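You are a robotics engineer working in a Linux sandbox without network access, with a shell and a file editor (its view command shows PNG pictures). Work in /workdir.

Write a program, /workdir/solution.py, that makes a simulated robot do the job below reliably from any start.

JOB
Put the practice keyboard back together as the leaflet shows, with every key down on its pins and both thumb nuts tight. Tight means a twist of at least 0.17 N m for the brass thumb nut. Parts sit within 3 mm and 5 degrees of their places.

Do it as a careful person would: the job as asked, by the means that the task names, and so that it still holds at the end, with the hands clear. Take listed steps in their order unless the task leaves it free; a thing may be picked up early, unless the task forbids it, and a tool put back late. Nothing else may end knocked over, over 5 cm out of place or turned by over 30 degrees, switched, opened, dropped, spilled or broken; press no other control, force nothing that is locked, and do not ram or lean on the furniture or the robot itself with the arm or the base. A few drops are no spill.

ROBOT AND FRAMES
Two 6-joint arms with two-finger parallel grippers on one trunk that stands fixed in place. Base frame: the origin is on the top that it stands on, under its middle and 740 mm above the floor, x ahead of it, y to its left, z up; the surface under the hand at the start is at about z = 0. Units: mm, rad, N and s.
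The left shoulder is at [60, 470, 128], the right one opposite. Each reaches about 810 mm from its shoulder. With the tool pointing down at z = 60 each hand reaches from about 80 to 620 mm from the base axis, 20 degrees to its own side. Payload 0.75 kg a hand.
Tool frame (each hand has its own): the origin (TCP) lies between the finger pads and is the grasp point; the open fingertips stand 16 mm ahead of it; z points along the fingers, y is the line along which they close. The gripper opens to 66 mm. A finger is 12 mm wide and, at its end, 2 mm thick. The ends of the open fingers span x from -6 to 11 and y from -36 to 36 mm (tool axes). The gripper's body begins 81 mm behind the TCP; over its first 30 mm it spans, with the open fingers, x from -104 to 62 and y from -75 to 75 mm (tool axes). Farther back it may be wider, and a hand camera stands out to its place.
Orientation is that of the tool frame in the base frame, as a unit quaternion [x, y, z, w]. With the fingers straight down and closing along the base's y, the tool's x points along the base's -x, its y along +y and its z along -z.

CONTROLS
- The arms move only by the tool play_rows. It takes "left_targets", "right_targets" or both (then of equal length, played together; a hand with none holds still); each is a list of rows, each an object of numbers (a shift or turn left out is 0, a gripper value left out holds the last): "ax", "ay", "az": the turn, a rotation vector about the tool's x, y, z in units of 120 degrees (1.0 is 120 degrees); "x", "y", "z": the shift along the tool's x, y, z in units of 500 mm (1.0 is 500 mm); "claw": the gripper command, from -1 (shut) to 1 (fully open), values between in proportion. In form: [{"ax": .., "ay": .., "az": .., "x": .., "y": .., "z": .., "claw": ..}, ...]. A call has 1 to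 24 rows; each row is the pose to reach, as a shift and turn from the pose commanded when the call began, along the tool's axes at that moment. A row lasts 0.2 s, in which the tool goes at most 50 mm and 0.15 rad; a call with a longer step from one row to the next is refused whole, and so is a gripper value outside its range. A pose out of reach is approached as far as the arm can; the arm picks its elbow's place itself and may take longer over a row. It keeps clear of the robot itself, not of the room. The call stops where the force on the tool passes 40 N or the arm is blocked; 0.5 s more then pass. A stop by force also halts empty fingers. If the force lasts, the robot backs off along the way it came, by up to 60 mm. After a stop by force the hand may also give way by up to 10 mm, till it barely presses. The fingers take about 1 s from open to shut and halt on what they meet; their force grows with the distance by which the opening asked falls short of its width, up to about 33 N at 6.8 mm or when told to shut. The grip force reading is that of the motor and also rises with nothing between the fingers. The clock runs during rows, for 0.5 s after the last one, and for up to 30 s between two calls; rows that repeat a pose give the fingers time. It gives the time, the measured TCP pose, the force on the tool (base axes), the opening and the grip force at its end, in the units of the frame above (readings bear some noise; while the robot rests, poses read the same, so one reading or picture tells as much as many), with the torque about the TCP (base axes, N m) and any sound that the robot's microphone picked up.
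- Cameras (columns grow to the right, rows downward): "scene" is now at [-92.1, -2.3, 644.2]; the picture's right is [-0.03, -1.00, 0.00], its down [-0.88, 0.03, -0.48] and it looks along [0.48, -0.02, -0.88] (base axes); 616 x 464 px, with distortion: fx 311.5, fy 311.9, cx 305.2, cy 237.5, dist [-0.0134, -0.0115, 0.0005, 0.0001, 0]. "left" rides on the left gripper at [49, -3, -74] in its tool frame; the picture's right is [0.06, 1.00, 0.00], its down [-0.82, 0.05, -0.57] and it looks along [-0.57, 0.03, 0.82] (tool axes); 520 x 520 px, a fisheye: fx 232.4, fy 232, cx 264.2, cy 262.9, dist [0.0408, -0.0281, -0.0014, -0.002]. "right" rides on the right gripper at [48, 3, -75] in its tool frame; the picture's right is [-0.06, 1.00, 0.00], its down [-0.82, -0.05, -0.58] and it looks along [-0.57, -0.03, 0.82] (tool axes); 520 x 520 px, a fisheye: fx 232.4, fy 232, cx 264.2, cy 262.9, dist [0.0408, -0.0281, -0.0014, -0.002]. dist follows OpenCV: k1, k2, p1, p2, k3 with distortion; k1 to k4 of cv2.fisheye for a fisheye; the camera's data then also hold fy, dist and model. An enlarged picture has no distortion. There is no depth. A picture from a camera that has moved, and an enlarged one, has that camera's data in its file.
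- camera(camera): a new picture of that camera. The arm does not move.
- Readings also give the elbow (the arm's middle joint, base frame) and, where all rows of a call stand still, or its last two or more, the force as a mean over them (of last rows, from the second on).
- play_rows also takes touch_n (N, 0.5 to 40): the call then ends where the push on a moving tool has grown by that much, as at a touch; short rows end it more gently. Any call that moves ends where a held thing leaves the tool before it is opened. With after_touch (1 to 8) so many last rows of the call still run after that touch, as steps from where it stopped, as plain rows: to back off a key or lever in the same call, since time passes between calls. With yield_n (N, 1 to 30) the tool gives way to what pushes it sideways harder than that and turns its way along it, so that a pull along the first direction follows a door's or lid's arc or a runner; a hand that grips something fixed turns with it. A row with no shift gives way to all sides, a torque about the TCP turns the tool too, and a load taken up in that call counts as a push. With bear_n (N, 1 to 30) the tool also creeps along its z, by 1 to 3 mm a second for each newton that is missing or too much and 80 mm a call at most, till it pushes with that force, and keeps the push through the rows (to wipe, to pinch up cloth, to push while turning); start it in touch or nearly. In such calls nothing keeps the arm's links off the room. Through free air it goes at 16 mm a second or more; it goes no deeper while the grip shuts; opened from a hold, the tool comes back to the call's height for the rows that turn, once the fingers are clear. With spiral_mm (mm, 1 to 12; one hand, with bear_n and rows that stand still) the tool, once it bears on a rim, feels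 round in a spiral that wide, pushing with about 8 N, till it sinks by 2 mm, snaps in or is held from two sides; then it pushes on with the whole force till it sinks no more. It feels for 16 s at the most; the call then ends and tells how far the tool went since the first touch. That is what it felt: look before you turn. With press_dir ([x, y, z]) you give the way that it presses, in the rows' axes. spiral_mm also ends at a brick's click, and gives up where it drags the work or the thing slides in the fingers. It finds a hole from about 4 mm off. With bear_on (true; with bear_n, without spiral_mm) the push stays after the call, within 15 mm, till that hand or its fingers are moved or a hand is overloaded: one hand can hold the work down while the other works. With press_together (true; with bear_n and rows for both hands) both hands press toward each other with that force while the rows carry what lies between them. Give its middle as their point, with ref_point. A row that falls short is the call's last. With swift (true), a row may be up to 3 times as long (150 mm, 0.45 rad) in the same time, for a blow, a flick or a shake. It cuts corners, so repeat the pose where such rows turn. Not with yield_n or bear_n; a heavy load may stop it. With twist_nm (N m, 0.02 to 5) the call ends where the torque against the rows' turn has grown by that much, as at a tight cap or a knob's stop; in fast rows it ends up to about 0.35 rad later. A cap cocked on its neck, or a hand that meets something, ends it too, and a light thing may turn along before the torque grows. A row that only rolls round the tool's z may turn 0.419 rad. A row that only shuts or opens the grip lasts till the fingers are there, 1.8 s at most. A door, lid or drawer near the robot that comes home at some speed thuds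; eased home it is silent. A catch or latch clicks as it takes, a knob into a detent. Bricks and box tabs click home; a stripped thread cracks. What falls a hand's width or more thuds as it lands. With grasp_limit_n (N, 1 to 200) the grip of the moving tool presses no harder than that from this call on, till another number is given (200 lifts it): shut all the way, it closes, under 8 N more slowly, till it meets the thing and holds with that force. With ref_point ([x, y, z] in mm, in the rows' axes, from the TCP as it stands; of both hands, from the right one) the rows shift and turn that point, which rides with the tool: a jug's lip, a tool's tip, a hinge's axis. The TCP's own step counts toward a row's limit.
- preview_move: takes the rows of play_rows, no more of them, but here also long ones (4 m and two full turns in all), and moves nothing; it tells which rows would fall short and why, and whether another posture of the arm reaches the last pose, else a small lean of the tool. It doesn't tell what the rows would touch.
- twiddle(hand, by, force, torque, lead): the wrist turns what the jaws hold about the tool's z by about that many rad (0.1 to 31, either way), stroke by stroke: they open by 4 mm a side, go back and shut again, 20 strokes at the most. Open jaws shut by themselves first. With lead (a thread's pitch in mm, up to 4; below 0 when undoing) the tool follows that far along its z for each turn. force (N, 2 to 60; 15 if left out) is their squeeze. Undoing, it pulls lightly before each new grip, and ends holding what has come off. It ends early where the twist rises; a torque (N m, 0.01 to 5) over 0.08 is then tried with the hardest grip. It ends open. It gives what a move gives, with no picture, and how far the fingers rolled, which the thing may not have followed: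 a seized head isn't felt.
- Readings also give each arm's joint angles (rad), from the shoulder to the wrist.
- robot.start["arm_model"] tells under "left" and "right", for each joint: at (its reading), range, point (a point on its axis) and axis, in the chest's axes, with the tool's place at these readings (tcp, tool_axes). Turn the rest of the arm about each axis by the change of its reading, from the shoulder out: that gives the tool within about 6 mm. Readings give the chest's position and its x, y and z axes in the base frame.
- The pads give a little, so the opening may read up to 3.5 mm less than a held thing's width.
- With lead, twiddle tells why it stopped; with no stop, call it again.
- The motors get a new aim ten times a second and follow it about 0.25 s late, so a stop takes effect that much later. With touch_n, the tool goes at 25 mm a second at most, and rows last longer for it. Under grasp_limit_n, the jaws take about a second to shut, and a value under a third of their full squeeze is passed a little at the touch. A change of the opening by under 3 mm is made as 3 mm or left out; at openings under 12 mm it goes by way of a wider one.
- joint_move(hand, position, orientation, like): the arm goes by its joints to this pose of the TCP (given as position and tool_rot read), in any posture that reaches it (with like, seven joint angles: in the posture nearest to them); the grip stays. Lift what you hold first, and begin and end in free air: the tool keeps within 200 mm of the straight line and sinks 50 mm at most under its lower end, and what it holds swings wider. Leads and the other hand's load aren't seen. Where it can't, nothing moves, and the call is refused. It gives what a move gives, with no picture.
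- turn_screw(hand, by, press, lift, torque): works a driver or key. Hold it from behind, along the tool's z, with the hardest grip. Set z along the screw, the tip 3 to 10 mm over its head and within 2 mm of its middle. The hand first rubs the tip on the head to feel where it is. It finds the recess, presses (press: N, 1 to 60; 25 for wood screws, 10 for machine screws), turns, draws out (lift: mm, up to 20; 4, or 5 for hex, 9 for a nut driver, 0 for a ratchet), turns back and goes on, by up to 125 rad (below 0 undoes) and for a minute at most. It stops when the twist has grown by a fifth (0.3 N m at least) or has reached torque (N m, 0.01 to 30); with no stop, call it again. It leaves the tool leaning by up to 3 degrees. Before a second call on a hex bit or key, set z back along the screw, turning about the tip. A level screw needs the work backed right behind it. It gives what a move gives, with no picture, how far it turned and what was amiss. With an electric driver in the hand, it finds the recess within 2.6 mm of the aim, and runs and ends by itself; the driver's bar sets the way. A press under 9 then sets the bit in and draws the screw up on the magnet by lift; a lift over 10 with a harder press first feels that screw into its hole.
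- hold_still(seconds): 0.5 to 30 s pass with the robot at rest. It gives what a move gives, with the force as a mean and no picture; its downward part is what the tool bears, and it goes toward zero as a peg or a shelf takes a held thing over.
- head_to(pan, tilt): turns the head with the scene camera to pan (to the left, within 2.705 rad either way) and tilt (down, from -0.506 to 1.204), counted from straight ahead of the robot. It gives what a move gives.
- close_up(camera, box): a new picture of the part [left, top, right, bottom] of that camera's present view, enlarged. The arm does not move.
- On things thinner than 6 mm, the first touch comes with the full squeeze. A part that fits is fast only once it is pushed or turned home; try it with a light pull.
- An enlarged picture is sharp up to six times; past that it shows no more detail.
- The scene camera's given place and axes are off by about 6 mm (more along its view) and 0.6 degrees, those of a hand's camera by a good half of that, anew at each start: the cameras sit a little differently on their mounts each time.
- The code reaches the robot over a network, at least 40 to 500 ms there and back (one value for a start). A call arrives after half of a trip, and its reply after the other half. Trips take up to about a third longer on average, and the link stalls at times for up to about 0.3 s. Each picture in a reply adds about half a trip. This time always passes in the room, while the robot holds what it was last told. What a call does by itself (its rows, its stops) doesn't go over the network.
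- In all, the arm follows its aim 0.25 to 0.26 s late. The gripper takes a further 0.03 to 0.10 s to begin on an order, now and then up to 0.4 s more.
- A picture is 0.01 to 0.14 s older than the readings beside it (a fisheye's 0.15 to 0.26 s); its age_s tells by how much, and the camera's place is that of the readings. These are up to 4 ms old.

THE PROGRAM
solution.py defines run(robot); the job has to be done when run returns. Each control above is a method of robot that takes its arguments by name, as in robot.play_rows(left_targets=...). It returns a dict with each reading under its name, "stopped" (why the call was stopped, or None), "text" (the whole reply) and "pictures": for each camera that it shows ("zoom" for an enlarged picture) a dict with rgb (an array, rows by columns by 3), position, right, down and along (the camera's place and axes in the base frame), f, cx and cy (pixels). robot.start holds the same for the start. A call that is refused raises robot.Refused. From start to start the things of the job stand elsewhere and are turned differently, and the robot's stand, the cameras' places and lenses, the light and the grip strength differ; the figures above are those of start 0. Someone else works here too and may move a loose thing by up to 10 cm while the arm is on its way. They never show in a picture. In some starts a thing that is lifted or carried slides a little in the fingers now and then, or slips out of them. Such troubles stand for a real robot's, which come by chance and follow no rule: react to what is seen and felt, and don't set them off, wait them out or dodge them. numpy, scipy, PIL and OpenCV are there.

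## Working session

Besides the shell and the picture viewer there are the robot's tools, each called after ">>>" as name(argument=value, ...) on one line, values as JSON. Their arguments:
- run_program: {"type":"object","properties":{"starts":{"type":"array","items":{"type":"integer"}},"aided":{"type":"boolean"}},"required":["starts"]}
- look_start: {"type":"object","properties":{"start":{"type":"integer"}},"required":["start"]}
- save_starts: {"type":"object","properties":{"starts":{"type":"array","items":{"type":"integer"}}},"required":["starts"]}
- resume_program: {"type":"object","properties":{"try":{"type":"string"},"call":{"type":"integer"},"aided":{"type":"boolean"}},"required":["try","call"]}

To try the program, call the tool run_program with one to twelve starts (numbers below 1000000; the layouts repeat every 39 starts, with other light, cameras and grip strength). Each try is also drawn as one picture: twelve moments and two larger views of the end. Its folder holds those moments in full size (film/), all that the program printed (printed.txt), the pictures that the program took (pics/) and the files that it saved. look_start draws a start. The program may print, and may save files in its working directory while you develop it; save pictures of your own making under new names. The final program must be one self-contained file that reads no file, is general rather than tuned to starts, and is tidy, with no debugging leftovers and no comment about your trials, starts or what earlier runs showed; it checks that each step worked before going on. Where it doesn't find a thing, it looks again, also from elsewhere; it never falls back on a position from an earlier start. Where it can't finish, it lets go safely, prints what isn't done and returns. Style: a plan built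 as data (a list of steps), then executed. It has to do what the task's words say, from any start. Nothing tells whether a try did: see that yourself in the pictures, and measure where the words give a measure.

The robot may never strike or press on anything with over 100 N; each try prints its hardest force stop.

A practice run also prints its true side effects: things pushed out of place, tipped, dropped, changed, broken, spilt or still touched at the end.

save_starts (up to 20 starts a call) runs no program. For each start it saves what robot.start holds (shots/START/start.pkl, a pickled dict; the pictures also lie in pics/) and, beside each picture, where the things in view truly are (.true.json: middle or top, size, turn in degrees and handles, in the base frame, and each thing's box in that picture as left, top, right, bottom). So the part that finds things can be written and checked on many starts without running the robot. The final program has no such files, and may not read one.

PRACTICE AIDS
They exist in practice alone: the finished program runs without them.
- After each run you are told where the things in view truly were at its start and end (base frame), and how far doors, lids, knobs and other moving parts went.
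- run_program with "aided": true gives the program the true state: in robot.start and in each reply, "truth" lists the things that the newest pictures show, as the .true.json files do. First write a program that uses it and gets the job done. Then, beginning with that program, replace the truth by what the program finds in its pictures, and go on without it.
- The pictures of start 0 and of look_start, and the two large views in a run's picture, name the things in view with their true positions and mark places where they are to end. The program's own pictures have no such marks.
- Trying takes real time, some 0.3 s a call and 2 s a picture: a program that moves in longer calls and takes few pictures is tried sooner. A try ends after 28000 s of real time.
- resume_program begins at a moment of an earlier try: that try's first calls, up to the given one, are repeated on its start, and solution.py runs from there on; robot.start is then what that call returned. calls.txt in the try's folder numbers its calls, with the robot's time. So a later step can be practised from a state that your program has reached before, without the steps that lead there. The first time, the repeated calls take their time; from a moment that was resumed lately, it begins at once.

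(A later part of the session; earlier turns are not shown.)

```bash
cd /workdir && cat src/f_find.py src/g_arm.py
```

```text
# ------------------------------------------------------------ finding parts

WORK_AREA = ((-20, 660), (-620, 620))
TONES = np.array([[1 / 3, 1, 0], [1 / 3, -1, 1], [1 / 3, 0, -1]])
UPRIGHT, OVERTURNED = [np.eye(3)], [turn(X, 180)]
ON_ITS_SIDE = [turn(X, 90), turn(X, -90)]
SURE = 0.55


def mosaic(pictures, f=900.0):
    """One view from several enlarged pictures of a camera at rest."""
    tiles = [View(picture) for picture in pictures]
    span = np.vstack([(np.array([0 * t.size, t.size]) - 0.5 - t.c) / t.f for t in tiles])
    c, size = -span.min(0) * f, (np.ptp(span, axis=0) * f).astype(int)
    rgb = np.zeros((size[1], size[0], 3), np.uint8)
    for t in tiles:
        cv2.warpAffine(t.rgb, np.c_[np.diag(f / t.f), c - t.c * f / t.f], tuple(size), rgb, cv2.INTER_LINEAR,
                       cv2.BORDER_TRANSPARENT)
    return View(dict(pictures[0], rgb=rgb, f=f, cx=c[0], cy=c[1]))


def likeness(tones, wanted, slack=1.0):
    """From 0 to 1: how well brightness and hue, as TONES gives them, match."""
    miss = np.square(tones - wanted)
    hue = 0.07 + 0.1 * np.hypot(wanted[..., 1], wanted[..., 2])
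    return np.exp(-0.5 * (miss[..., 0] / 0.09 + (miss[..., 1] + miss[..., 2]) / hue ** 2) / slack ** 2)


def paint_tones(names, light=1.0):
    return (np.log(np.array([PAINT[name] for name in names]) * np.reshape(light, (-1, 1)) + 14) @ TONES).astype(np.float32)


def ground_under(points, world):
    """Height of the highest body, or of the table, at each point's place."""
    eye = np.r_[points[:, :2].mean(0), 1e6]
    rays = unit(points * [1, 1, 0] - eye)
    depth = np.min([np.full(len(points), np.inf)] + [shape.hit(apply(inv(T), eye), rays @ T[:3, :3])[0] for shape, T in world], 0)
    return np.where(np.isfinite(depth), eye[2] + depth * rays[:, 2], 0)


def resting(kind, T, supports):
    """The pose in which a part comes to rest when it is let down from T onto these bodies."""
    for _ in range(2):
        points, weight = apply(T, kind.skin), apply(T, kind.shape.middle * [0, 0, 1])
        arms = np.c_[np.ones(len(points)), points[:, :2] - weight[:2]]
        need = ground_under(points, supports) - points[:, 2]
        low = need > need.max() - 40
        lift, along_x, along_y = linprog([1, 0, 0], -arms[low], -need[low], bounds=[(None, None), (-0.3, 0.3), (-0.3, 0.3)]).x
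        T = nudged(T, np.array([0, 0, lift, along_y, -along_x, 0]), weight)
    return T


class Finder:
    """Searches one view for parts, among what the known world doesn't explain."""

    def __init__(self, view, world):
        self.view, self.world, self.eye = view, list(world), view.T[:3, 3]
        self.mat = [body for body in world if body[0] is MAT]
        self.cell = max(1, int(view.f[0] / 400))
        self.pixels = np.stack(np.meshgrid(*(np.arange(0, n, self.cell) for n in view.size)), -1)
        self.tones = (view.log[::self.cell, ::self.cell] @ TONES).astype(np.float32)
        self.depth, self.expected = np.zeros(self.pixels.shape[:2]), np.zeros_like(self.tones)
        body = self._expect(np.s_[:, :])
        self.plain = np.zeros(body.shape, np.float32)
        if self.mat:
            width = int(45 * view.f[0] / self.cell / self.eye[2]) * 2 + 1
            around = cv2.medianBlur(np.ascontiguousarray(view.rgb[::self.cell, ::self.cell]), min(width, 151))
            self.plain = likeness(self.tones, (np.log(around + 14.0) @ TONES).astype(np.float32), 0.8)
        on_mat = np.isin(body, [i for i, (shape, _) in enumerate(world) if shape is MAT])
        if on_mat.sum() > 500:
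            self.tones -= np.median(self.tones[on_mat], 0) - paint_tones(['mat'])
        else:
            middle = np.all(np.abs(view.on_level(self.pixels, 0)[..., :2] - [310, 0]) < [200, 400], -1)
            self.tones -= np.median(self.tones[middle], 0) - paint_tones(['mat', 'mat', 'table']).mean(0)
        self.taken = (body >= 0) & ~on_mat
        self._explain()

    def _expect(self, window):
        size = self.depth[window].shape
        rays = np.array_split(self.view.rays(self.pixels[window].reshape(-1, 2)), size[0] * size[1] // 20000 + 1)
        depth, body, _, colour = map(np.concatenate, zip(*(trace(self.world + self.view.grippers, self.eye, part) for part in rays)))
        self.depth[window], self.expected[window] = depth.reshape(size), (colour @ TONES).reshape(*size, 3)
        return body.reshape(size)

    def _explain(self):
        taken = cv2.dilate(self.taken.astype(np.uint8), np.ones((3, 3))) > 0
        self.familiar = np.maximum(likeness(self.tones, self.expected, 2.0), taken)
        self.explained = np.maximum(self.plain, np.where(taken, 0.3 + 0.7 * likeness(self.tones, self.expected, 2.0),
                                                         likeness(self.tones, self.expected, 0.8)))

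    def learn(self, shape, T):
        """Adds a body to what is known."""
        self.world.append((shape, T))
        cells = np.maximum(self.view.project(apply(T, shape.corners)) // self.cell, 0).astype(int)
        window = np.s_[max(cells[:, 1].min() - 4, 0):cells[:, 1].max() + 5, max(cells[:, 0].min() - 4, 0):cells[:, 0].max() + 5]
        if self.depth[window].size:
            self.taken[window] |= self._expect(window) == len(self.world) - 1
            self._explain()

    def _cells(self, points):
        pixels = self.view.project(points)
        cells = np.clip(np.rint(pixels / self.cell).astype(int), 0, np.array(self.depth.shape[::-1]) - 1)
        return (cells[..., 1], cells[..., 0]), self.view.shows(pixels)

    def _evidence(self, points, normals, paints):
        """For patches of some guesses: their likeness, how much they speak for a new part, and whether they are in view."""
        cells, shown = self._cells(points)
        sight = self.eye - points
        distance = np.linalg.norm(sight, axis=-1)
        shown &= (np.sum(sight * normals, -1) > 0.2 * distance) & (self.depth[cells] > distance - 8)
        up = normals[..., 2] > 0.7
        wanted = np.where(up[..., None], paint_tones(paints), paint_tones(paints, SIDE_SHADE))
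        like, old = likeness(self.tones[cells], wanted, np.where(up & (paints != 'brass'), 1.15, 1.9)), self.explained[cells]
        return like, (0.1 + 0.9 * like) * (1 - old) - old * (1 - like), shown

    def guesses(self, kind, rest, count):
        """The likeliest poses for a part of this kind that lies on one of its faces."""
        points, normals, paints = kind.patches
        outward = RANDOM.permutation(np.flatnonzero(normals @ rest[2] > -0.7))[:300]
        points = (points - kind.shape.middle) @ rest.T
        height = kind.shape.middle @ rest[2] - (kind.shape.corners @ rest[2]).min()
        pitch = 8 if kind is KEY_FRAME else 3
        spots = np.stack(np.meshgrid(*(np.arange(lo, hi, pitch) for lo, hi in WORK_AREA), 0.0), -1).reshape(-1, 3)
        spots[:, 2] = ground_under(spots, self.mat) + height
        odd = np.max([likeness(self.tones, tone, 1.9) for light in (1, SIDE_SHADE) for tone in paint_tones(kind.paints, light)], 0)
        odd = cv2.morphologyEx((odd * (1 - self.explained) > 0.35).astype(np.uint8), cv2.MORPH_OPEN, np.ones((2, 2)))
        cells, shown = self._cells(spots)
        spots = spots[shown & (cv2.dilate(odd, np.ones((11, 11)))[cells] > 0)].astype(np.float32)
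        turns = np.array([turn(Z, a) for a in np.arange(0, 360, kind.turn_step)], np.float32)
        spot, which = (a.ravel() for a in np.indices((len(spots), len(turns))))
        for used, kept in ((12, 60000), (40, 6000), (300, 6000)):
            chosen = outward[:used]
            offsets, facing = (np.einsum('tij,nj->tni', turns, a) for a in (points[chosen], normals[chosen] @ rest.T))
            merit = np.zeros(len(spot))
            for part in np.array_split(np.arange(len(spot)), len(spot) * used // 200000 + 1):
                _, news, shown = self._evidence(spots[spot[part], None] + offsets[which[part]], facing[which[part]], paints[chosen])
                merit[part] = np.sum(news * shown, 1) / (shown.sum(1) + 0.1 * len(chosen))
            best = np.argsort(-merit)[:kept]
            spot, which, merit = spot[best], which[best], merit[best]
        found = []
        while len(spot) and len(found) < count and merit[0] > 0.03:
            R = turns[which[0]].astype(float) @ rest
            found.append(pose(spots[spot[0]] - R @ kind.shape.middle, R))
            close = np.linalg.norm(spots[spot] - spots[spot[0]], axis=1) < 14
            close &= turns[which, :, 0] @ turns[which[0], :, 0] > (-2 if kind.round and abs(rest[2, 2]) > 0.5 else 0.9)
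            spot, which, merit = spot[~close], which[~close], merit[~close]
        return found

    def judge(self, kind, T):
        """Fits a guess to the edges; gives the pose and a merit that counts edges, colours and surroundings."""
        middle, doubt = apply(T, kind.shape.middle), spread((6, 6, 5), (0.6, 0.6, 3))
        if kind is not KEY_FRAME:
            T = resting(kind, T, self.mat)
            rise = apply(T, kind.shape.middle)[2] - middle[2]
            T = resting(kind, shifted(T, (self.eye - middle) * [1, 1, 0] * rise / (self.eye - middle)[2]), self.mat)
            middle, doubt = apply(T, kind.shape.middle), spread((3, 3, 2), (2, 2, 12 if kind.round else 2.5))
        result = fit([self.view], [(kind.shape, T)], self.world, doubt, middle, searches=2, limit=400)
        T = result.motion @ T
        points, normals, paints = kind.patches
        like, news, shown = self._evidence(apply(T, points), normals @ T[:3, :3].T, paints)
        if result.count < 12 or shown.sum() < 0.12 * len(shown) or not self._dot_agrees(kind, T):
            return T, 0.0
        self.debug = (result.score, result.count, like[shown].mean(), news[shown].mean(), self._stands_out(kind, T))  # dbg
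        return T, result.score * np.sqrt(like[shown].mean() * self._stands_out(kind, T)) * np.clip(news[shown].mean() / 0.1, 0, 1)

    def _stands_out(self, kind, T):
        """How much of the picture just around a part shows the table, the mat or known bodies."""
        if not self.mat:
            return 1.0
        outline = np.zeros(self.depth.shape, np.uint8)
        cv2.fillConvexPoly(outline, cv2.convexHull(np.rint(self.view.project(apply(T, kind.skin)) / self.cell).astype(np.int32)), 1)
        ring = cv2.dilate(outline, np.ones((13, 13))) > cv2.dilate(outline, np.ones((5, 5)))
        return self.familiar[ring].mean() if ring.any() else 0.0

    def _dot_agrees(self, kind, T):
        dots = [solid for solid in kind.shape.solids if solid.top in DOTS]
        if not dots or unit(self.eye - T[:3, 3]) @ T[:3, 2] < 0.3:
            return True
        ring = dots[0].corners.mean((0, 1, 2)) + [r * turn(Z, a)[0] for r in (3, 5, 6.5) for a in range(0, 360, 20)]
        hue = unit(self.tones[self._cells(apply(T, ring))[0]].mean(0)[1:] - paint_tones(['ivory'])[0, 1:])
        agreement = unit(paint_tones(DOTS)[:, 1:] - paint_tones(['ivory'])[0, 1:]) @ hue
        return agreement[DOTS.index(dots[0].top)] > agreement.max() - 0.03

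    def find(self, kind, rests, tries):
        """The likeliest pose of one more part of this kind, and its merit."""
        best = None, 0.0
        for rest in rests:
            for guess in self.guesses(kind, rest, tries):
                best = max(best, self.judge(kind, guess), key=lambda found: found[1])
                if best[1] > SURE:
                    return best
        return best


# ----------------------------------------------------------------- the arms

ERROR_SPREAD = np.r_[[0.04] * 6, 8, 8, spread(3.5, 0.4)]
# For each joint: how far it trails its command and how much that scatters, in rad, and its stiffness in N mm per rad.
FRICTION = np.array([5.8, 12.5, 8.8, 2.2, 2.5, 5.0]) / 1000
SCATTER = np.array([1.5, 2.2, 4.0, 2.0, 4.0, 2.8]) / 1000
STIFFNESS = np.array([150, 150, 90, 30, 30, 10]) * 1000.0


class Trouble(Exception):
    """Something went otherwise than planned; the step may be tried again."""


class Arm:
    """One arm: its readings, their calibrated errors, and moves that allow for the friction in its joints.

    q are the joint angles as read and aim those last commanded.  lag holds, for each joint, its offset from its
    command and its friction, as learned from the last moves.  Poses are true ones, in the bench's world.
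    """

    def __init__(self, robot, side):
        self.robot, self.side, self.chain = robot, side, Chain(robot.start, side)
        self._read(robot.start)
        self.mount = inv(self.chain.pose(self.q)) @ View(robot.start['pictures'][side]).T
        self.errors, self.sightings = np.zeros(len(ERROR_SPREAD)), []
        self.lag = np.c_[np.zeros(6), FRICTION]
        self.lag_doubt = np.array([np.diag([0.004, 0.2 * f]) ** 2 for f in FRICTION])
        self.aim = self._command(self.q)

    def _read(self, reply):
        self.q, self.gap = self.chain.angles(reply), reply[self.side + '_finger_gap']
        self.reply = reply

    def _sag(self, q):
        """How far the joints hang below their command."""
        points = self.chain.forward(q)[1]
        return np.array([0, np.hypot(*(points[3] - points[1])[:2]) / 24000, np.hypot(*(points[3] - points[2])[:2]) / 30000, 0, 0, 0])

    def pose(self, q=None, errors=None):
        errors = self.errors if errors is None else errors
        return shifted(self.chain.pose((self.q if q is None else q) + errors[:6]), np.r_[errors[6:8], 0])

    def eye(self, q=None, errors=None):
        """The pose of the hand's camera."""
        errors = self.errors if errors is None else errors
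        return self.pose(q, errors) @ nudged(self.mount, errors[8:], self.mount[:3, 3])

    def solve(self, T):
        """The readings at which the tool has this pose, or None beyond reach."""
        q = self.chain.solve(shifted(T, -np.r_[self.errors[6:8], 0]))
        return None if q is None else (q - self.errors[:6] + np.pi) % (2 * np.pi) - np.pi

    def room(self, T):
        return self.chain.room(self.solve(T))

    def learn(self, eye, pivot):
        """Improves the errors of the joints, the base and the camera's mount with the camera's true pose just now."""
        self.sightings.append((self.q, eye, pivot))

        def misses(x):
            steps = [step_between(self.eye(q, x * ERROR_SPREAD), T, point) for q, T, point in self.sightings]
            return np.r_[(steps / spread(0.3, 0.12)).ravel(), x]

        result = least_squares(misses, self.errors / ERROR_SPREAD, loss='soft_l1', f_scale=2.0)
        self.errors = result.x * ERROR_SPREAD
        log('learn', self.side, 'rms %.2f' % np.sqrt(np.mean(result.fun ** 2)), self.errors[:6] * 1000, self.errors[6:11], np.degrees(self.errors[11:]))  # dbg

    def call(self, control, **arguments):
        """Runs a control of the robot after which the command is known only from the readings."""
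        self._read(control(**arguments))
        self.aim = self._command(self.q)
        return self.reply

    def _command(self, q):
        return q - self._sag(q) - self.lag[:, 0]

    def play(self, aims, **options):
        """Plays these joint commands, with as many rows between them as their distance needs."""
        path = [self.aim]
        for aim in aims:
            start, count = path[-1], 0
            while True:
                count += 1
                steps = np.linspace(start, aim, count + 1)
                poses = [self.chain.pose(q) for q in steps]
                if all(np.all(np.array(apart(a, b)) < (40, 8)) for a, b in zip(poses, poses[1:])):
                    break
                count += count // 3
            path += list(steps[1:])
        for done in range(1, len(path), 24):
            origin, rows = inv(self.chain.pose(self.aim)), []
            for aim in path[done:done + 24]:
                D = origin @ self.chain.pose(aim)
                values = np.r_[D[:3, 3] / 500, turn_vector(D[:3, :3]) / np.radians(120)]
                rows.append(dict(zip(('x', 'y', 'z', 'ax', 'ay', 'az'), values.tolist())))
            if self.call(self.robot.play_rows, **{self.side + '_targets': rows}, **options)['stopped']:
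                log('STOP', self.side, self.reply['stopped'], self.reply['text'][:300])  # dbg
                raise Trouble(f"the {self.side} arm was stopped: {self.reply['stopped']}")
            self.aim = aim

    def follow(self, path):
        """Goes roughly through these joint angles."""
        self.play([self._command(q) for q in (*path, path[-1])])
        self.lag_doubt += np.diag([0.003, 0.0005]) ** 2

    def reach(self, T):
        q = self.solve(T)
        if self.chain.room(q) < 0:
            raise Trouble(f'a pose is out of the reach of the {self.side} arm')
        return q

    def glide(self, T, press=None):
        """Goes to T in a straight line; each joint that has to move first takes up its friction.

        Where the tool may be in touch, press is the force in N with which it is to bear down.
        """
        start = self.pose()
        shares = np.linspace(0, 1, int(apart(start, T)[0] / 6) + 3)
        path = [self.q] + [self.reach(blend(start, T, share)) for share in (*shares[1:], 1)]
        way = np.sign(path[-1] - self.q) * (np.abs(path[-1] - self.q) > SCATTER / 2)
        lead = way * self.lag[:, 1] - (press or 0) * self.chain.jacobian(self.q)[1][2] / STIFFNESS
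        self.play([self._command(q) + lead for q in path])
        if press is None:
            self._note_lag(way, np.clip(self.q - path[-1], -3 * SCATTER, 3 * SCATTER))
        log('  glide', self.side, press, step_between(T, self.pose()) * [1, 1, 1, 57.3, 57.3, 57.3], ((self.q - path[-1]) * 1000).round(), 'F', self.reply[self.side + '_ft_force'])  # dbg

    def _note_lag(self, way, miss):
        """A Kalman update of each joint's offset and friction, from how far it missed its goal when going this way."""
        effect = np.c_[np.abs(way), -way]
        shared = np.einsum('jab,jb->ja', self.lag_doubt, effect)
        gain = shared / (np.sum(shared * effect, 1) + SCATTER ** 2)[:, None]
        self.lag += gain * miss[:, None]
        self.lag_doubt += np.diag([0.0005, 0.0001]) ** 2 - gain[:, :, None] * shared[:, None, :]

    def grip(self, gap):
        """Opens the fingers to this gap, or shuts them with all their force."""
        claw = float(np.clip(2 * gap / OPEN - 1, -1, 1))
        self._read(self.robot.play_rows(**{self.side + '_targets': [{'claw': claw}] * 3}))
        log('  grip', self.side, round(gap, 1), self.gap, self.reply[self.side + '_grasp_force'], self.reply['stopped'])  # dbg
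```

```bash
cd /workdir && cat src/h_bench.py src/i_route.py
```

```text
# ---------------------------------------------------------------- the bench

TRAVEL_HEIGHT = 120.0
MAT_AT, LEAFLET_AT = pose((-65, 0, 0)), pose((128, 0, 0))


class Part:
    """A part and what is known of it: it lies somewhere, is in a hand, or sits in the frame.

    at is its pose in the world, in its holder's tool frame or, once it has a place, in the key frame.
    """

    def __init__(self, bench, kind):
        self.bench, self.kind = bench, kind
        self.at = self.holder = self.place = None
        self.width, self.wrong_spots = 0.0, []

    def _base(self):
        return self.holder.pose() if self.holder else self.bench.frame if self.place else np.eye(4)

    @property
    def T(self):
        return self._base() @ self.at

    @property
    def body(self):
        return self.kind.shape, self.T

    @property
    def middle(self):
        return apply(self.T, self.kind.shape.middle)

    def put(self, T, holder=None, place=None):
        self.holder, self.place = holder, place
        self.at = None if T is None else inv(self._base()) @ T

    def move(self, motion):
        self.put(motion @ self.T, self.holder, self.place)


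class Bench:
    """The robot's picture of the table, with the ways to look at it and to move about over it."""

    def __init__(self, robot):
        self.robot = robot
        self.arms = [Arm(robot, side) for side in ('left', 'right')]
        self.parts = [Part(self, place.kind) for place in PLACES]
        self.frame, self.head, self.scene_error = None, None, np.eye(4)
        self.fixtures = [(STAND, np.eye(4))]

    def other(self, arm):
        return self.arms[arm is self.arms[0]]

    def held_by(self, arm):
        return next((part for part in self.parts if part.holder is arm), None)

    def keyboard(self, without=None):
        """The frame and the parts that sit in it."""
        if self.frame is None:
            return []
        return [(FRAME, self.frame)] + [part.body for part in self.parts if part.place and part is not without]

    def surroundings(self, without=None):
        return self.fixtures + [part.body for part in self.parts if part.at is not None and not part.place and part is not without]

    def world(self, without=None):
        return self.keyboard(without) + self.surroundings(without)

    def grippers(self, *arms):
        return [body for arm in arms or self.arms for body in gripper(arm.pose(), arm.gap)]

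    # ---- pictures

    def look(self, arm):
        view = View(self.robot.camera(camera=arm.side)['pictures'][arm.side])
        view.T, view.grippers = arm.eye(), self.grippers()
        return view

    def overview(self):
        """The work area as the head camera sees it, enlarged, with the hands out of the way."""
        for arm in self.arms:
            self.park(arm)
        self.robot.head_to(pan=0, tilt=0.98)
        self.head = whole = View(self.robot.camera(camera='scene')['pictures']['scene'])
        outline = whole.project([(x, y, 0) for x in WORK_AREA[0] for y in (*WORK_AREA[1], 0)])
        low, high = np.maximum(outline.min(0), 0), np.minimum(outline.max(0), whole.size)
        size = (high - low) / [3, 2]
        boxes = [np.r_[np.maximum(low + size * cell - 8, 0), np.minimum(low + size * np.add(cell, 1) + 8, whole.size)]
                 for cell in np.ndindex(3, 2)]
        view = mosaic([self.robot.close_up(camera='scene', box=box.tolist())['pictures']['zoom'] for box in boxes])
        view.T, view.grippers = self.scene_error @ view.T, self.grippers()
        return view

    def _register(self, view, doubt, without):
        """The motion that lays the keyboard on a picture of it, or None if it isn't made out there."""
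        pivot, keyboard = apply(self.frame, FRAME.middle), self.keyboard(without)
        rest = self.surroundings() + ([without.body] if without and without.place else [])
        rough = best_fit([view], keyboard, rest, doubt, pivot, 0.5, 4)
        if rough.score < 0.3:
            log('register failed %.2f' % rough.score)  # dbg
            keep('frame', view, self.world())  # dbg
            return None
        frame, *seated = ((shape, rough.motion @ T) for shape, T in keyboard)
        fine = fit([view], [frame], seated + rest, spread(0.7, 0.3), pivot, searches=0, reaches=(3, 2, 2))
        log('  frame %.2f %.2f' % (rough.score, fine.score), fine.count, step_between(np.eye(4), fine.motion @ rough.motion, pivot) * [1, 1, 1, 57.3, 57.3, 57.3])  # dbg
        return fine.motion @ rough.motion

    def sight_frame(self, view, without=None):
        """Measures the frame's pose anew from a picture."""
        motion = self._register(view, spread(1.5, 0.4), without)
        if motion is None:
            raise Trouble('the frame is not where it was')
        self.frame = motion @ self.frame

    def glance(self, without=None):
        """A list with the head camera's enlarged view of the keyboard, set right by the frame; empty if that fails."""
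        outline = self.head.project(apply(self.frame, np.vstack([FRAME.corners, FRAME.corners + 25 * Z])))
        box = np.r_[np.maximum(outline.min(0) - 3, 0), np.minimum(outline.max(0) + 3, self.head.size)]
        view = View(self.robot.close_up(camera='scene', box=box.tolist())['pictures']['zoom'])
        view.T, view.grippers = self.scene_error @ view.T, self.grippers()
        motion = self._register(view, spread(1.5, 0.4), without)
        if motion is None:
            return []
        view.T = inv(motion) @ view.T
        return [view]

    def sight(self, views, part, doubt, tries=3):
        """Measures a part's pose anew from pictures; gives the share of its edges that were found."""
        result = best_fit(views, [part.body], self.world(part), doubt, part.middle, 0.55, tries)
        log('  sight', part.kind.name, '%.2f' % result.score, result.count, step_between(np.eye(4), result.motion, part.middle) * [1, 1, 1, 57.3, 57.3, 57.3])  # dbg
        if result.score > 0.33:
            part.move(result.motion)
        for view in views:  # dbg
            keep('sight', view, [part.body] + self.world(part))  # dbg
        return result.score

    # ---- moving about

    def skin(self, arm):
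        """Points all over a hand and what it holds, in its tool frame."""
        part = self.held_by(arm)
        return np.vstack([gripper_skin(arm.gap)] + ([apply(part.at, part.kind.skin)] if part else []))

    def _raised(self, arm, q, height):
        """Joint angles like q, with the hand and its load at least this high, drawn in as far as that needs."""
        T = arm.pose(q)
        T = shifted(T, max(0, height - apply(T, self.skin(arm))[:, 2].min()) * Z)
        inward = unit((arm.chain.shoulder - T[:3, 3]) * [1, 1, 0])
        for drawn in range(0, 200, 10):
            raised = arm.solve(shifted(T, drawn * inward))
            if raised is not None and raised[2] > min(q[2], arm.chain.crook + 0.35):
                raised[[3, 5]] += 2 * np.pi * np.rint((q - raised)[[3, 5]] / (2 * np.pi))
                return np.clip(raised, *(arm.chain.range + [0.05, -0.05]).T)
        return q

    def _margin(self, arm, path, skin, bodies):
        """The least clearance along a path, beyond what is wanted there; less is wanted close to its ends."""
        poses = [arm.pose(q) for a, b in zip(path, path[1:]) for q in np.linspace(a, b, int(np.abs(b - a).max() / 0.07) + 4)]
        found = np.array([clearance(apply(T, skin), bodies) for T in poses])
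        ends = [found[end] - 2 + 0.15 * np.array([np.sum(apart(T, poses[end])) for T in poses]) for end in (0, -1)]
        return np.min(found - np.minimum(np.minimum(*ends), 18))

    def travel(self, arm, T):
        """Takes a hand to about this pose by a way that keeps it and its load clear of everything."""
        goal = arm.reach(T)
        skin, bodies = self.skin(arm), self.world(self.held_by(arm)) + self.grippers(self.other(arm))
        paths = [[]] if np.all(np.array(apart(arm.pose(), T)) < (90, 40)) and np.abs(goal - arm.q).max() < 1 else []
        aside = arm.solve(pose((260, 330 * arm.chain.sign, 260), DOWN))
        for height in TRAVEL_HEIGHT + np.array([0, 50, 110]):
            out, back = self._raised(arm, arm.q, height), self._raised(arm, goal, height)
            paths += [[out, back], [out, np.r_[aside[:5], out[5]], np.r_[aside[:5], back[5]], back]]
        best = -np.inf, None
        for via in paths:
            best = max(best, (self._margin(arm, [arm.q, *via, goal], skin, bodies), via), key=first)
            if best[0] >= 0:
                break
        log('  travel', arm.side, T[:3, 3].round(), 'via', len(best[1]), 'margin %.1f' % best[0], 'q', goal)  # dbg
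        arm.follow([*best[1], goal])

    def park(self, arm):
        T = pose((280, 470 * arm.chain.sign, 280), DOWN)
        if apart(arm.pose(), T)[0] > 40:
            self.travel(arm, T)


# -------------------------------------------------------- grasps and routes

LEANS = (0, 15, -15, 30, -30)
SPARE_GAP, RELEASE_GAP, CLOTH_HEIGHT, HAND_OVER_COST = 18.0, 6.0, 60.0, 7.0

# The tool's pose in the part's frame, the part's width between the fingers, and how little the grasp is liked.
Grasp = namedtuple('Grasp', 'tool width cost')
# An arm takes the part with a grasp: from the other hand, which then holds it at the meeting pose, or from where it
# lies, with the tool tilted sideways by some degrees if something stands close beside it.
Leg = namedtuple('Leg', 'arm grasp meeting tilt', defaults=(None, 0))


@cache
def grasps_of(kind):
    """Grasps across a part from each of its long faces, with the camera to either end and the tool leaning or not."""
    found = []
    skin = kind.shape.skin(1.5)
    tip = TIP * [not kind.round, 1, 1]
    for face in UPRIGHT + OVERTURNED + ([] if kind.round else ON_ITS_SIDE):
        for (rank, station), depth in product(enumerate(kind.stations), kind.depths):
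            section = skin[np.abs(skin[:, 0] - station) < 6] @ face.T
            top, depth = section[:, 2].max(), min(depth, np.ptp(section[:, 2]) - 1.5)
            across = section[section[:, 2] > top - depth, 1]
            for yaw, lean in product(range(0, 360, 30 if kind.round else 180), (0, 5, -5) if kind.round else LEANS):
                R = turn(Z, yaw) @ turn(Y, lean) @ DOWN
                point = np.array([station, (across.min() + across.max()) / 2, top - depth + 5.5 * abs(R[2, 0])])
                cost = 0.5 * rank + abs(lean) / 20 + 0.15 * (12 - depth)
                found.append(Grasp(pose(R=face.T) @ pose(point - R @ tip, R), np.ptp(across), cost))
    return sorted(found, key=lambda grasp: grasp.cost)


def strain(arm, poses):
    """How little an arm likes these poses for their nearness to its limits; infinite if it can't keep them."""
    total = 0.0
    for T in poses:
        q = arm.solve(T)
        if arm.chain.room(q) < 0.1 or q[2] - arm.chain.crook < 0.22:
            return np.inf
        total = max(total, 12 * (0.55 - q[2] + arm.chain.crook), 8 * (0.25 - arm.chain.room(q)))
    return total


def backed(T, distance):
    return T @ pose(-distance * Z)


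def taking_pose(part, leg):
    T = part.T @ leg.grasp.tool @ pose(TIP, turn(X, leg.tilt)) @ pose(-TIP)
    return shifted(T, 0.3 * leg.grasp.width * abs(np.radians(leg.tilt)) * Z)


def room_beside(points, bodies):
    """Clearance of these points, up to 5 mm, from all but the table and the mat."""
    return clearance(points[points[:, 2] > 5], [body for body in bodies if body[0] is not MAT], 5.0)


def pick(bench, arm, part, grasp):
    """The cost of picking a part up with this grasp, and the leg that does it."""
    best = np.inf, None
    for tilt in (0, 7, -7):
        leg = Leg(arm, grasp, tilt=tilt)
        T, cost = taking_pose(part, leg), grasp.cost + 0.3 * abs(tilt)
        if T[2, 2] < -0.75 and cost < best[0]:
            cost += strain(arm, [T, backed(T, 65), shifted(T, 45 * Z)]) + 0.3 * max(0, CLOTH_HEIGHT - apply(T, PALM_SKIN)[:, 2].min())
            if cost < best[0]:
                skin, bodies = apply(T, gripper_skin(grasp.width + SPARE_GAP / 2)), bench.world(part)
                if clearance(skin, bodies, 1.0) > 0.3:
                    best = min(best, (cost + 0.8 * (5 - room_beside(skin, bodies)), leg), key=first)
    return best


def hover_height(place):
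    """How far above its place a part is lined up: clear of what guides it, and of the keys."""
    return max(place.entry + 3, KEY_SEAT + KEY_HEIGHT + 4 - place.pose[2, 3])


def release_height(bench, part, tool, width):
    """How far above this pose the tool has to stay for its fingers to open."""
    skin, bodies = apply(tool, gripper_skin(width + RELEASE_GAP)), bench.keyboard(part)
    low, high = -0.4, 32.0
    while high - low > 0.6:
        height = 0.0 if low < 0 else (low + high) / 2
        low, high = (low, height) if clearance(skin + height * Z, bodies, 2.0) > 1.0 else (height, high)
    return high


def seating(bench, arm, part, grasp, place, drops):
    """The least cost of seating a part held so, and the pose in the frame that it then gets.

    drops remembers the release heights that were already worked out.
    """
    best = np.inf, None
    if len(part.kind.alike) == 1 and (grasp.tool[0, 3] > -15 or grasp.tool[0, 0] < 0):
        return best
    for seat in (place.pose @ alike for alike in part.kind.alike):
        tool = bench.frame @ seat @ grasp.tool
        if tool[2, 2] < -0.75 and abs(tool[2, 1]) < 0.2:
            cost = strain(arm, [tool, shifted(tool, (hover_height(place) + 10) * Z)])
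            if cost < best[0]:
                tag = tuple(np.rint(4 * tool + 0.123).ravel())
                if tag not in drops:
                    drops[tag] = release_height(bench, part, tool, grasp.width)
                best = min(best, (cost + 0.3 * drops[tag] if drops[tag] < place.entry - 2 else np.inf, seat), key=first)
    return best


def meeting_pose(bench, part, giver, held, taken):
    """A pose of the part in which both hands can hold it with these grasps, or None."""
    tools = {giver: held.tool, bench.other(giver): taken.tool}
    left, right = (tools[arm] for arm in bench.arms)
    up, across = -unit(left[:3, 2] + right[:3, 2]), apply(left, -200 * Z) - apply(right, -200 * Z)
    if np.linalg.norm(across) < 200 or left[:3, 2] @ right[:3, 2] < -0.3:
        return None
    skin = gripper_skin(taken.width + SPARE_GAP)
    for T in (taken.tool, backed(taken.tool, 30)):
        if min(shape.distance(apply(inv(B) @ T, skin)).min() for shape, B in gripper(held.tool, held.width + SPARE_GAP)) < 14:
            return None
    across = unit(across - up * (up @ across))
    level = pose(R=np.array([np.cross(across, up), across, up])) @ pose(-(left[:3, 3] + right[:3, 3]) / 2)
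    for (x, z), yaw in product(((200, 130), (160, 130), (240, 140), (180, 180)), (0, 25, -25, 50, -50)):
        T = pose((x, 0, z), turn(Z, yaw)) @ level
        if all(strain(arm, [T @ tool, backed(T @ tool, 65)]) < 1 for arm, tool in tools.items()):
            points = np.vstack([apply(T @ left, skin), apply(T @ right, skin), apply(T, part.kind.skin)])
            if clearance(points, bench.world(part)) > 22:
                return T
    return None


def holding(part):
    return Grasp(inv(part.at), part.width, 0.0)


def route(bench, part, place):
    """The cheapest legs, with up to two hand-overs, after which a hand can seat the part; with their cost."""
    grasps, drops = grasps_of(part.kind), {}

    def cheapest(options):
        return sorted((option for option in options if option[0] < np.inf), key=first)

    def handed(one, two):
        meeting = None if one.arm is two.arm else meeting_pose(bench, part, one.arm, one.grasp, two.grasp)
        return None if meeting is None else two._replace(meeting=meeting)

    if part.holder:
        starts = [(0.0, Leg(part.holder, holding(part)))]
    else:
        starts = cheapest(pick(bench, arm, part, grasp) for arm, grasp in product(bench.arms, grasps))
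    best = np.inf, []
    for cost, leg in starts:
        if cost < best[0]:
            best = min(best, (cost + seating(bench, leg.arm, part, leg.grasp, place, drops)[0], [leg]), key=first)
    if best[0] < HAND_OVER_COST + 4 or part.kind.round:
        return best
    ends = cheapest((grasp.cost + seating(bench, arm, part, grasp, place, drops)[0], Leg(arm, grasp))
                    for arm, grasp in product(bench.arms, grasps))
    for cost, start, end in cheapest((a + b + HAND_OVER_COST, start, end) for (a, start), (b, end) in product(starts, ends)):
        if cost >= best[0]:
            return best
        if leg := handed(start, end):
            return cost, [start, leg]
    for grasp, arm in product(grasps, bench.arms):
        between = Leg(arm, grasp)
        out = next(((cost, start, leg) for cost, start in starts[:40] if (leg := handed(start, between))), None)
        back = out and next(((cost, leg) for cost, end in ends[:40] if (leg := handed(between, end))), None)
        if back:
            return min(best, (out[0] + grasp.cost + back[0] + 2 * HAND_OVER_COST, [*out[1:], back[1]]), key=first)
    return best
```

```bash
cd /workdir && cat src/j_skills.py src/jk_seat.py src/k_plan.py dev/debug.py dev/x10.py
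```

```text
# ------------------------------------------------------------------- skills

IN_HAND = spread(1.5, 1.5)
# Views of the frame for calibrating an arm: bearing from the frame's middle, counted from the shoulder's; the tool's
# tilt and its roll joint in degrees; its distance in mm.
CALIBRATION_VIEWS = ((0, 40, 20, 230), (35, 35, -50, 190), (-35, 30, -120, 170), (0, 20, -60, 140), (-30, 45, 60, 170),
                     (20, 30, 130, 150), (0, 60, 0, 330), (45, 50, 70, 260), (-20, 40, -140, 130), (10, 35, 150, 200))


def survey(bench):
    """Finds the frame, the mat and the parts, and corrects the head camera's pose by the first two."""
    view = bench.overview()
    given = view.T
    T, merit = Finder(view, bench.fixtures).find(KEY_FRAME, UPRIGHT, 8)
    if merit < 0.15:
        raise Trouble('the frame was not found')
    frame = pose(T[:3, 3] * [1, 1, 0], turn(Z, heading(T[:3, 0])))
    view.T = frame @ inv(T) @ view.T
    mat, leaflet, pivot = frame @ MAT_AT, (LEAFLET, frame @ LEAFLET_AT), frame[:3, 3]
    result = best_fit([view], [(FRAME, frame)], [(MAT, mat), leaflet], spread(4, 0.5), pivot, 0.55, 4)
    if result.score < 0.35:
        raise Trouble('the frame was not made out clearly')
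    view.T = inv(result.motion) @ view.T
    mat = best_fit([view], [(MAT, mat)], [(FRAME, frame)], spread((5, 5, 0.1), (0.02, 0.02, 1)), pivot, 0.5, 4).motion @ mat
    view.T = inv(fit([view], [(FRAME, frame), (MAT, mat)], [leaflet], spread(3, 0.3), pivot).motion) @ view.T
    bench.frame, bench.scene_error = frame, view.T @ inv(given)
    bench.fixtures += [(MAT, mat), (TRAY, mat), leaflet]
    log('frame', frame[:3, 3], heading(frame[:3, 0]), merit, result.score)  # dbg
    search(bench, view, bench.parts)


def search(bench, view, parts):
    """Looks for these parts in a view: first for those that lie upright, then for any."""
    finder = Finder(view, bench.world())
    for rests, tries, least in ((UPRIGHT, 7, 0.5), (UPRIGHT + ON_ITS_SIDE + OVERTURNED, 16, 0.2)):
        for part in parts:
            if part.at is None:
                T, merit = finder.find(part.kind, rests, tries)
                if merit > least:
                    part.put(T)
                    finder.learn(*part.body)
                    log('found', part.kind.name, '%.2f' % merit, part.middle.round(), T[2, :3])  # dbg
    keep('search', view, bench.world())  # dbg


def calibrate(bench, side):
    """Shows an arm's camera the frame from all round, and learns from that where the arm truly is."""
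    arm = next(arm for arm in bench.arms if arm.side == side)
    middle = apply(bench.frame, FRAME.middle)
    bearing = heading(arm.chain.shoulder - middle)
    for swing, tilt, roll, distance in CALIBRATION_VIEWS:
        R = turn(Z, bearing + swing * arm.chain.sign) @ turn(Y, tilt) @ DOWN
        q = arm.solve(backed(pose(middle, R), distance))
        if q is None:
            continue
        T = arm.pose(np.r_[q[:5], np.radians(roll)])
        if strain(arm, [T]) == np.inf or clearance(apply(T, gripper_skin(OPEN + 30)) - 20 * Z, bench.world()) < 20:
            continue
        bench.travel(arm, T)
        view = bench.look(arm)
        doubt = spread(*((12, 2.5), (5, 1.2), (3, 0.7))[min(len(arm.sightings), 2)])
        known = [body for body in bench.world() if body[0].owner is not None]
        rough = best_fit([view], known, [], doubt, apply(view.T, 100 * Z), 0.35, 10)
        view.T = inv(rough.motion) @ view.T
        frame, *rest = bench.world()
        fine = best_fit([view], [frame], rest, spread(1.5, 0.5), middle, 0.5, 2)
        view.T = inv(fine.motion) @ view.T
        log('calib', side, (swing, tilt, roll, distance), '%.2f %.2f' % (rough.score, fine.score), fine.count, step_between(arm.eye(), view.T, middle) * [1, 1, 1, 57.3, 57.3, 57.3])  # dbg
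        keep('calib', view, bench.world())  # dbg
        if fine.score > 0.42:
            arm.learn(view.T, middle)
    if len(arm.sightings) < 4:
        raise Trouble(f'the {side} arm could not be calibrated')
    bench.park(arm)


def approach_gap(bench, part, leg):
    """The widest opening, up to the usual one, with which the fingers pass what lies beside the part."""
    T, bodies = taking_pose(part, leg), bench.world(part)
    gaps = leg.grasp.width + np.array([SPARE_GAP, 13, 9])
    return next((gap for gap in gaps if room_beside(apply(T, gripper_skin(gap)), bodies) > 3), leg.grasp.width + 6)


def take(bench, part, leg):
    """Looks closely at a part and grips it; gives up early if it isn't where the leg was planned for."""
    arm, giver, planned = leg.arm, part.holder, part.T
    bench.travel(arm, backed(taking_pose(part, leg), 65))
    arm.grip(leg.grasp.width + 35)
    view = bench.look(arm)
    if bench.sight([view], part, spread(4, 2) if giver else spread((4, 4, 1.5), (1, 1, 2)), 4) < 0.4:
        if giver:
            raise Trouble(f'the {part.kind.name} is not seen in the other hand')
        part.put(None)
        search(bench, view, [part])
        return
    if not giver and np.any(np.array(apart(planned, part.T)) > (12, 8)):
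        return
    arm.grip(approach_gap(bench, part, leg))
    for distance in (35, 24):
        arm.glide(backed(taking_pose(part, leg), distance))
    if bench.sight([bench.look(arm)], part, spread(1.5, 1)) < 0.35:
        arm.glide(backed(arm.pose(), 45))
        return
    for distance in (16, 4):
        arm.glide(backed(taking_pose(part, leg), distance))
    arm.glide(taking_pose(part, leg), press=0)
    arm.grip(0)
    if not -4.5 < arm.gap - leg.grasp.width < 2:
        arm.grip(approach_gap(bench, part, leg))
        arm.glide(backed(arm.pose(), 45))
        raise Trouble(f'the fingers missed the {part.kind.name}')
    part.put(arm.pose() @ inv(leg.grasp.tool), arm)
    if giver:
        giver.grip(part.width + SPARE_GAP)
        giver.glide(backed(giver.pose(), 50))
        bench.park(giver)
    else:
        arm.glide(shifted(arm.pose(), 42 * Z))
    part.width = leg.grasp.width
    check_hold(bench, part, [bench.look(arm)])


def check_hold(bench, part, views):
    """Measures how a part lies in the hand."""
    if part.holder.gap < part.width - 4.5:
        part.put(None)
        raise Trouble(f'the {part.kind.name} slipped out of the hand')
    if bench.sight(views, part, IN_HAND) < 0.4 and bench.sight(views, part, spread(5, 6), 5) < 0.35:
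        raise Trouble(f'the {part.kind.name} is not made out in the hand')


def fetch(bench, place):
    """Gets a part for this place into a hand that can seat it."""
    for _ in range(8):
        held = [part for part in bench.parts if part.holder]
        loose = [part for part in bench.parts if part.kind is place.kind and not part.place]
        if not held and all(part.at is None for part in loose):
            search(bench, bench.overview(), loose)
        options = [(*route(bench, part, place), part) for part in held or loose if part.at is not None]
        cost, legs, part = min(options, key=first, default=(np.inf, [], None))
        log('route', place.name, '%.1f' % cost, [(leg.arm.side, apply(leg.grasp.tool, TIP).round(), leg.grasp.tool[:3, 2].round(1), leg.tilt) for leg in legs])  # dbg
        if cost == np.inf:
            raise Trouble(f'no {place.kind.name} was found that can be brought to its place')
        if not held:
            bench.park(bench.other(legs[0].arm))
            take(bench, part, legs[0])
        elif len(legs) > 1:
            bench.travel(part.holder, legs[1].meeting @ inv(part.at))
            take(bench, part, legs[1])
        else:
            return part
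    raise Trouble(f'the {place.kind.name} was not got hold of')


# ------------------------------------------------------------------ seating

# Sideways offsets in mm at which a part that stands on its pins is tried, from the middle outward.
FEELING = [0.45 * np.sqrt(k) * turn(Z, 137.5 * k)[0] for k in range(18)]


class Seating:
    """The way of a held part down to its seat; heights count from there."""

    def __init__(self, bench, part, place):
        self.bench, self.part, self.place, self.arm = bench, part, place, part.holder
        cost, self.seat = seating(bench, self.arm, part, holding(part), place, {})
        if cost == np.inf:
            raise Trouble(f"the {part.kind.name} can't be seated as it is held")

    def tool(self, height, aside=0):
        return shifted(self.bench.frame @ self.seat, height * Z + aside) @ inv(self.part.at)

    def misses(self):
        """How far the places where the part meets its guides are from their seats, in the frame's axes."""
        guides = apply(inv(self.seat) @ self.place.pose, self.place.guides)
        return apply(inv(self.bench.frame) @ self.part.T, guides) - apply(self.seat, guides)

    @property
    def height(self):
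        return self.misses()[:, 2].max()

    @property
    def aside(self):
        return np.linalg.norm(self.misses()[:, :2], axis=1).max()

    def look(self):
        view = self.bench.look(self.arm)
        self.bench.sight_frame(view)
        check_hold(self.bench, self.part, [view] + (self.bench.glance() if len(self.part.kind.alike) > 1 else []))
        log(' seen', self.misses().ravel())  # dbg

    def go(self, height, aside=0, press=None):
        self.arm.glide(self.tool(height, aside), press)
        log(' at', '%.1f' % height, self.misses().ravel())  # dbg

    def line_up(self):
        """Comes down in ever shorter steps till the part is just over its guides."""
        entry, hover = self.place.entry, hover_height(self.place)
        self.bench.travel(self.arm, self.tool(hover + 18))
        self.look()
        self.go(hover + 10)
        self.go(hover + 4)
        self.look()
        for height in np.arange(hover - 2, entry + 7, -6):
            self.go(height)
        for attempt in range(4):
            if attempt:
                self.go(entry + 11)
                self.go(entry + 7)
            self.go(entry + 4)
            self.go(entry + 2, press=0)
            if self.aside < self.place.play * (1 + 0.25 * attempt) or self.height < entry - 2:
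                break

    def enter(self):
        """Gets the part onto its guides, feeling about with a light push if it comes to stand on them."""
        entry = self.place.entry
        self.go(entry - 4.5, press=0)
        for count, aside in enumerate(FEELING):
            if self.height < entry - 2.5 or count % 5 == 1:
                self.look()
            if self.height < entry - 2.5:
                return
            if np.ptp(self.misses()[:, 2]) > 4:
                break
            self.go(min(self.height, entry) - 1.5, aside, press=self.place.press)
        self.give_up("didn't find its guides")

    def sink(self, to):
        """Goes down along the guides, rocking the part where it sticks."""
        stuck = 0
        while self.height > to + (2.5 if stuck > 1 else 1.2):
            before = self.height
            self.go(max(before - 9, to), FEELING[stuck], press=self.place.press * min(stuck, 3) / 2)
            stuck += self.height > before - 1
            if stuck > 7:
                self.give_up('stuck on the way down')
        self.look()

    def give_up(self, why):
        self.go(hover_height(self.place) + 8, press=0)
        raise Trouble(f'the {self.part.kind.name} {why}')

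    def let_go(self):
        self.arm.grip(self.part.width + RELEASE_GAP)
        self.part.put(self.bench.frame @ self.seat, place=self.place)
        self.arm.glide(shifted(self.arm.pose(), 22 * Z))
        self.arm.grip(50)
        view = self.bench.look(self.arm)
        self.bench.sight_frame(view, without=self.part)
        score = self.bench.sight([view] + self.bench.glance(self.part), self.part, spread((0.7, 0.7, 3), (0.7, 1.5, 0.7)))
        log(' SEATED', self.place.name, '%.2f' % score, self.misses().ravel())  # dbg


def fit_part(bench, place):
    part = fetch(bench, place)
    way = Seating(bench, part, place)
    way.line_up()
    way.enter()
    way.sink(release_height(bench, part, way.tool(0), part.width))
    way.let_go()


def screw_on(bench, place):
    part = fetch(bench, place)
    way, arm = Seating(bench, part, place), part.holder
    way.line_up()
    way.go(place.entry - 3, press=0)
    way.look()
    for aside in FEELING[:3]:  # dbg
        way.go(way.height - 1.5, aside, press=3)  # dbg
    way.look()  # dbg
    for k in range(2):  # dbg
        r = arm.call(bench.robot.twiddle, hand=arm.side, by=6.3, force=15, torque=0.25, lead=1.0)  # dbg
        log(r['text'][:700])  # dbg
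        log(' at', way.misses())  # dbg
        keep('tw', bench.look(arm), bench.world())  # dbg
    raise SystemExit  # dbg


# ----------------------------------------------------------------- the plan

Step = namedtuple('Step', 'what action arguments')

PLAN = ([Step('finding the frame and the parts', survey, ())]
        + [Step(f'calibrating the {side} arm', calibrate, (side,)) for side in ('left', 'right')]
        + [Step(f'seating the {place.name}', fit_part, (place,)) for place in PLACES[:-2]]
        + [Step(f'screwing on the {place.name}', screw_on, (place,)) for place in NUT_PLACES])


def run(robot):
    robot = Counted(robot)  # dbg
    bench = Bench(robot) if not RESUME else resumed(robot)  # dbg
    bench = Bench(robot)  # fin
    for step in PLAN:
        if skip(bench, step):  # dbg
            continue  # dbg
        for _ in range(3):
            log('==', step.what, 't', bench.arms[0].reply['t'], bench.arms[1].reply['t'])  # dbg
            try:
                step.action(bench, *step.arguments)
                break
            except Trouble as trouble:
                print(f'{step.what}: {trouble}')
                log('TROUBLE', trouble)  # dbg
        else:
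            return
    for arm in bench.arms:
        bench.park(arm)


import pickle, time, os
np.set_printoptions(precision=2, suppress=True, linewidth=220)
_LOG = open('log.txt', 'w'); _T0 = time.time(); _N = [0]
def log(*a):
    print('%4.0f' % (time.time() - _T0), *a, file=_LOG); _LOG.flush()
def keep(name, view, world):
    _N[0] += 1
    shapes = {id(v): k for k, v in globals().items() if isinstance(v, Shape)}
    shapes.update({id(v): f'WHITE_KEYS[{i}]' for i, v in enumerate(WHITE_KEYS)}); shapes.update({id(v): f'FINGERS[{i}]' for i, v in FINGERS.items()})
    d = {k: v for k, v in view.__dict__.items() if k not in ('log', 'rgb', 'grippers')}
    d['png'] = cv2.imencode('.png', view.rgb)[1]
    pickle.dump((d, [(shapes[id(s)], T) for s, T in world], [(shapes[id(s)], T) for s, T in view.grippers]), open('k%03d_%s.pkl' % (_N[0], name), 'wb'))
    log('    [k%03d]' % _N[0])

RESUME = None
ONLY = None
class Counted:
    def __init__(self, robot): self._r, self.n = robot, 0
    def __getattr__(self, name):
        f = getattr(self._r, name)
        if not callable(f) or name == 'Refused': return f
        def g(**k):
            self.n += 1
            return f(**k)
        return g
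def _named():
    d = {k: v for k, v in globals().items() if isinstance(v, (Shape, Kind))}
    for n in ('WHITE_KEYS', 'KEYS', 'PLACES'): d.update({f'{n}[{i}]': v for i, v in enumerate(globals()[n])})
    return d
_AT = [0]
def skip(bench, step):
    i = [s is step for s in PLAN].index(True)
    if i < _AT[0] or (ONLY and i not in ONLY): return True
    names = {id(v): k for k, v in _named().items()}; names[id(bench.robot)] = 'robot'
    names.update({id(c): c.__name__ for c in (Bench, Arm, Part, Chain, View)})
    class P(pickle.Pickler):
        def persistent_id(self, o): return names.get(id(o))
    for a in bench.arms: a.reply = {k: v for k, v in a.reply.items() if k.startswith(('left', 'right')) or k in ('t', 'stopped', 'text')}
    if bench.head is not None: bench.head.rgb = bench.head.log = None
    with open('state_%02d_call%d.pkl' % (i, bench.robot.n), 'wb') as f: P(f).dump(bench)
def load_state(path, robot):
    class U(pickle.Unpickler):
        def persistent_load(self, k): return robot if k == 'robot' else eval(k)
    return U(open(path, 'rb')).load()
def resumed(robot):
    import glob
    f = glob.glob('/workdir/runs/%s/state_%02d_call*.pkl' % RESUME)[0]
    _AT[0], robot.n = RESUME[1], int(f.split('call')[-1][:-4])
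    bench = load_state(f, robot)
    if getattr(bench, 'head', None) is None: bench.head = View(robot._r.camera(camera='scene')['pictures']['scene']); robot.n += 1
    return bench
RESUME=('024_start35',20)
def tail(r): return [l for l in r['text'].split('\n') if not l.startswith(('left_','right_','chest','head','t:','left joints'))]
def run(robot):
    robot=Counted(robot);bench=resumed(robot)
    for arm in bench.arms: log(arm.lag.T*1000);arm._read(robot.start);arm.aim=arm.q.copy()
    arm=bench.arms[0];place=NUT_PLACES[0];log([k for k in robot.start])
    def steps(by,n):
        q0=arm.q[5]
        for k in range(n):
            r=robot.play_rows(left_targets=[{'az':by/np.radians(120)}]*2);arm._read(r);arm.aim[5]-=by
            log('step','%.3f lag %.3f'%(arm.q[5]-q0,arm.q[5]-arm.aim[5]),arm.gap,r['left_wrist_torque'],tail(r))
    arm.aim[5]-=0.16;arm.aim[5]+=1.847-arm.q[5]
    log('lag',arm.q[5]-arm.aim[5]);arm.follow([arm.q]);arm.grip(34);log(arm.pose()[:3,3]);T=arm.pose()
    arm.grip(0);steps(-0.015,22)
    arm.follow([arm.q]);arm.grip(34)
    for h in (10,20,30): arm.glide(shifted(T,h*Z))
    for h in (24,18,12): arm.glide(shifted(T,h*Z))
```

>>> resume_program(try="026_start35", call=231, aided=true)

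```text
start 35: the program ran to its end; ended at 476 s after 33 calls; force stops 0; side effects: none; picture: runs/027_start35/film.png
truly, at the start (base frame, mm): red-dot piano key middle [431.0, 242.0, 22.0], turned 180.0 degrees; orange-dot piano key middle [485.0, -282.0, 22.0], turned 0.0 degrees; yellow-dot piano key middle [327.0, -282.0, 22.0], turned 0.0 degrees; green-dot piano key middle [480.0, 242.0, 22.0], turned 180.0 degrees; teal-dot piano key middle [336.0, 242.0, 22.0], turned 180.0 degrees; blue-dot piano key middle [379.0, -282.0, 22.0], turned 0.0 degrees; purple-dot piano key middle [392.0, 242.0, 22.0], turned 180.0 degrees; pink-dot piano key middle [433.0, -282.0, 22.0], turned 0.0 degrees; black piano key middle [290.0, 217.0, 24.0], turned 180.0 degrees; black piano key middle [247.0, 217.0, 24.0], turned 180.0 degrees; black piano key middle [204.0, 217.0, 24.0], turned 180.0 degrees; black piano key middle [282.0, -257.0, 24.0], turned 0.0 degrees; black piano key middle [237.0, -257.0, 24.0], turned 0.0 degrees; cheek block middle [425.0, 388.0, 25.0], turned -90.0 degrees; cheek block middle [425.0, -428.0, 25.0], turned -90.0 degrees; front slat middle [97.0, -78.0, 13.0], turned -89.0 degrees
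truly, at the end (base frame, mm): red-dot piano key middle [431.0, 242.0, 22.0], turned 180.0 degrees; orange-dot piano key middle [485.0, -282.0, 22.0], turned 0.0 degrees; yellow-dot piano key middle [327.0, -282.0, 22.0], turned 0.0 degrees; green-dot piano key middle [480.0, 242.0, 22.0], turned 180.0 degrees; teal-dot piano key middle [336.0, 242.0, 22.0], turned 180.0 degrees; blue-dot piano key middle [379.0, -282.0, 22.0], turned 0.0 degrees; purple-dot piano key middle [392.0, 242.0, 22.0], turned 180.0 degrees; pink-dot piano key middle [433.0, -282.0, 22.0], turned 0.0 degrees; black piano key middle [290.0, 217.0, 24.0], turned 180.0 degrees; black piano key middle [247.0, 217.0, 24.0], turned 180.0 degrees; black piano key middle [204.0, 217.0, 24.0], turned 180.0 degrees; black piano key middle [282.0, -257.0, 24.0], turned 0.0 degrees; black piano key middle [237.0, -257.0, 24.0], turned 0.0 degrees; cheek block middle [425.0, 388.0, 25.0], turned -90.0 degrees; cheek block middle [425.0, -428.0, 25.0], turned -90.0 degrees; front slat middle [97.0, -78.0, 13.0], turned -89.0 degrees
```

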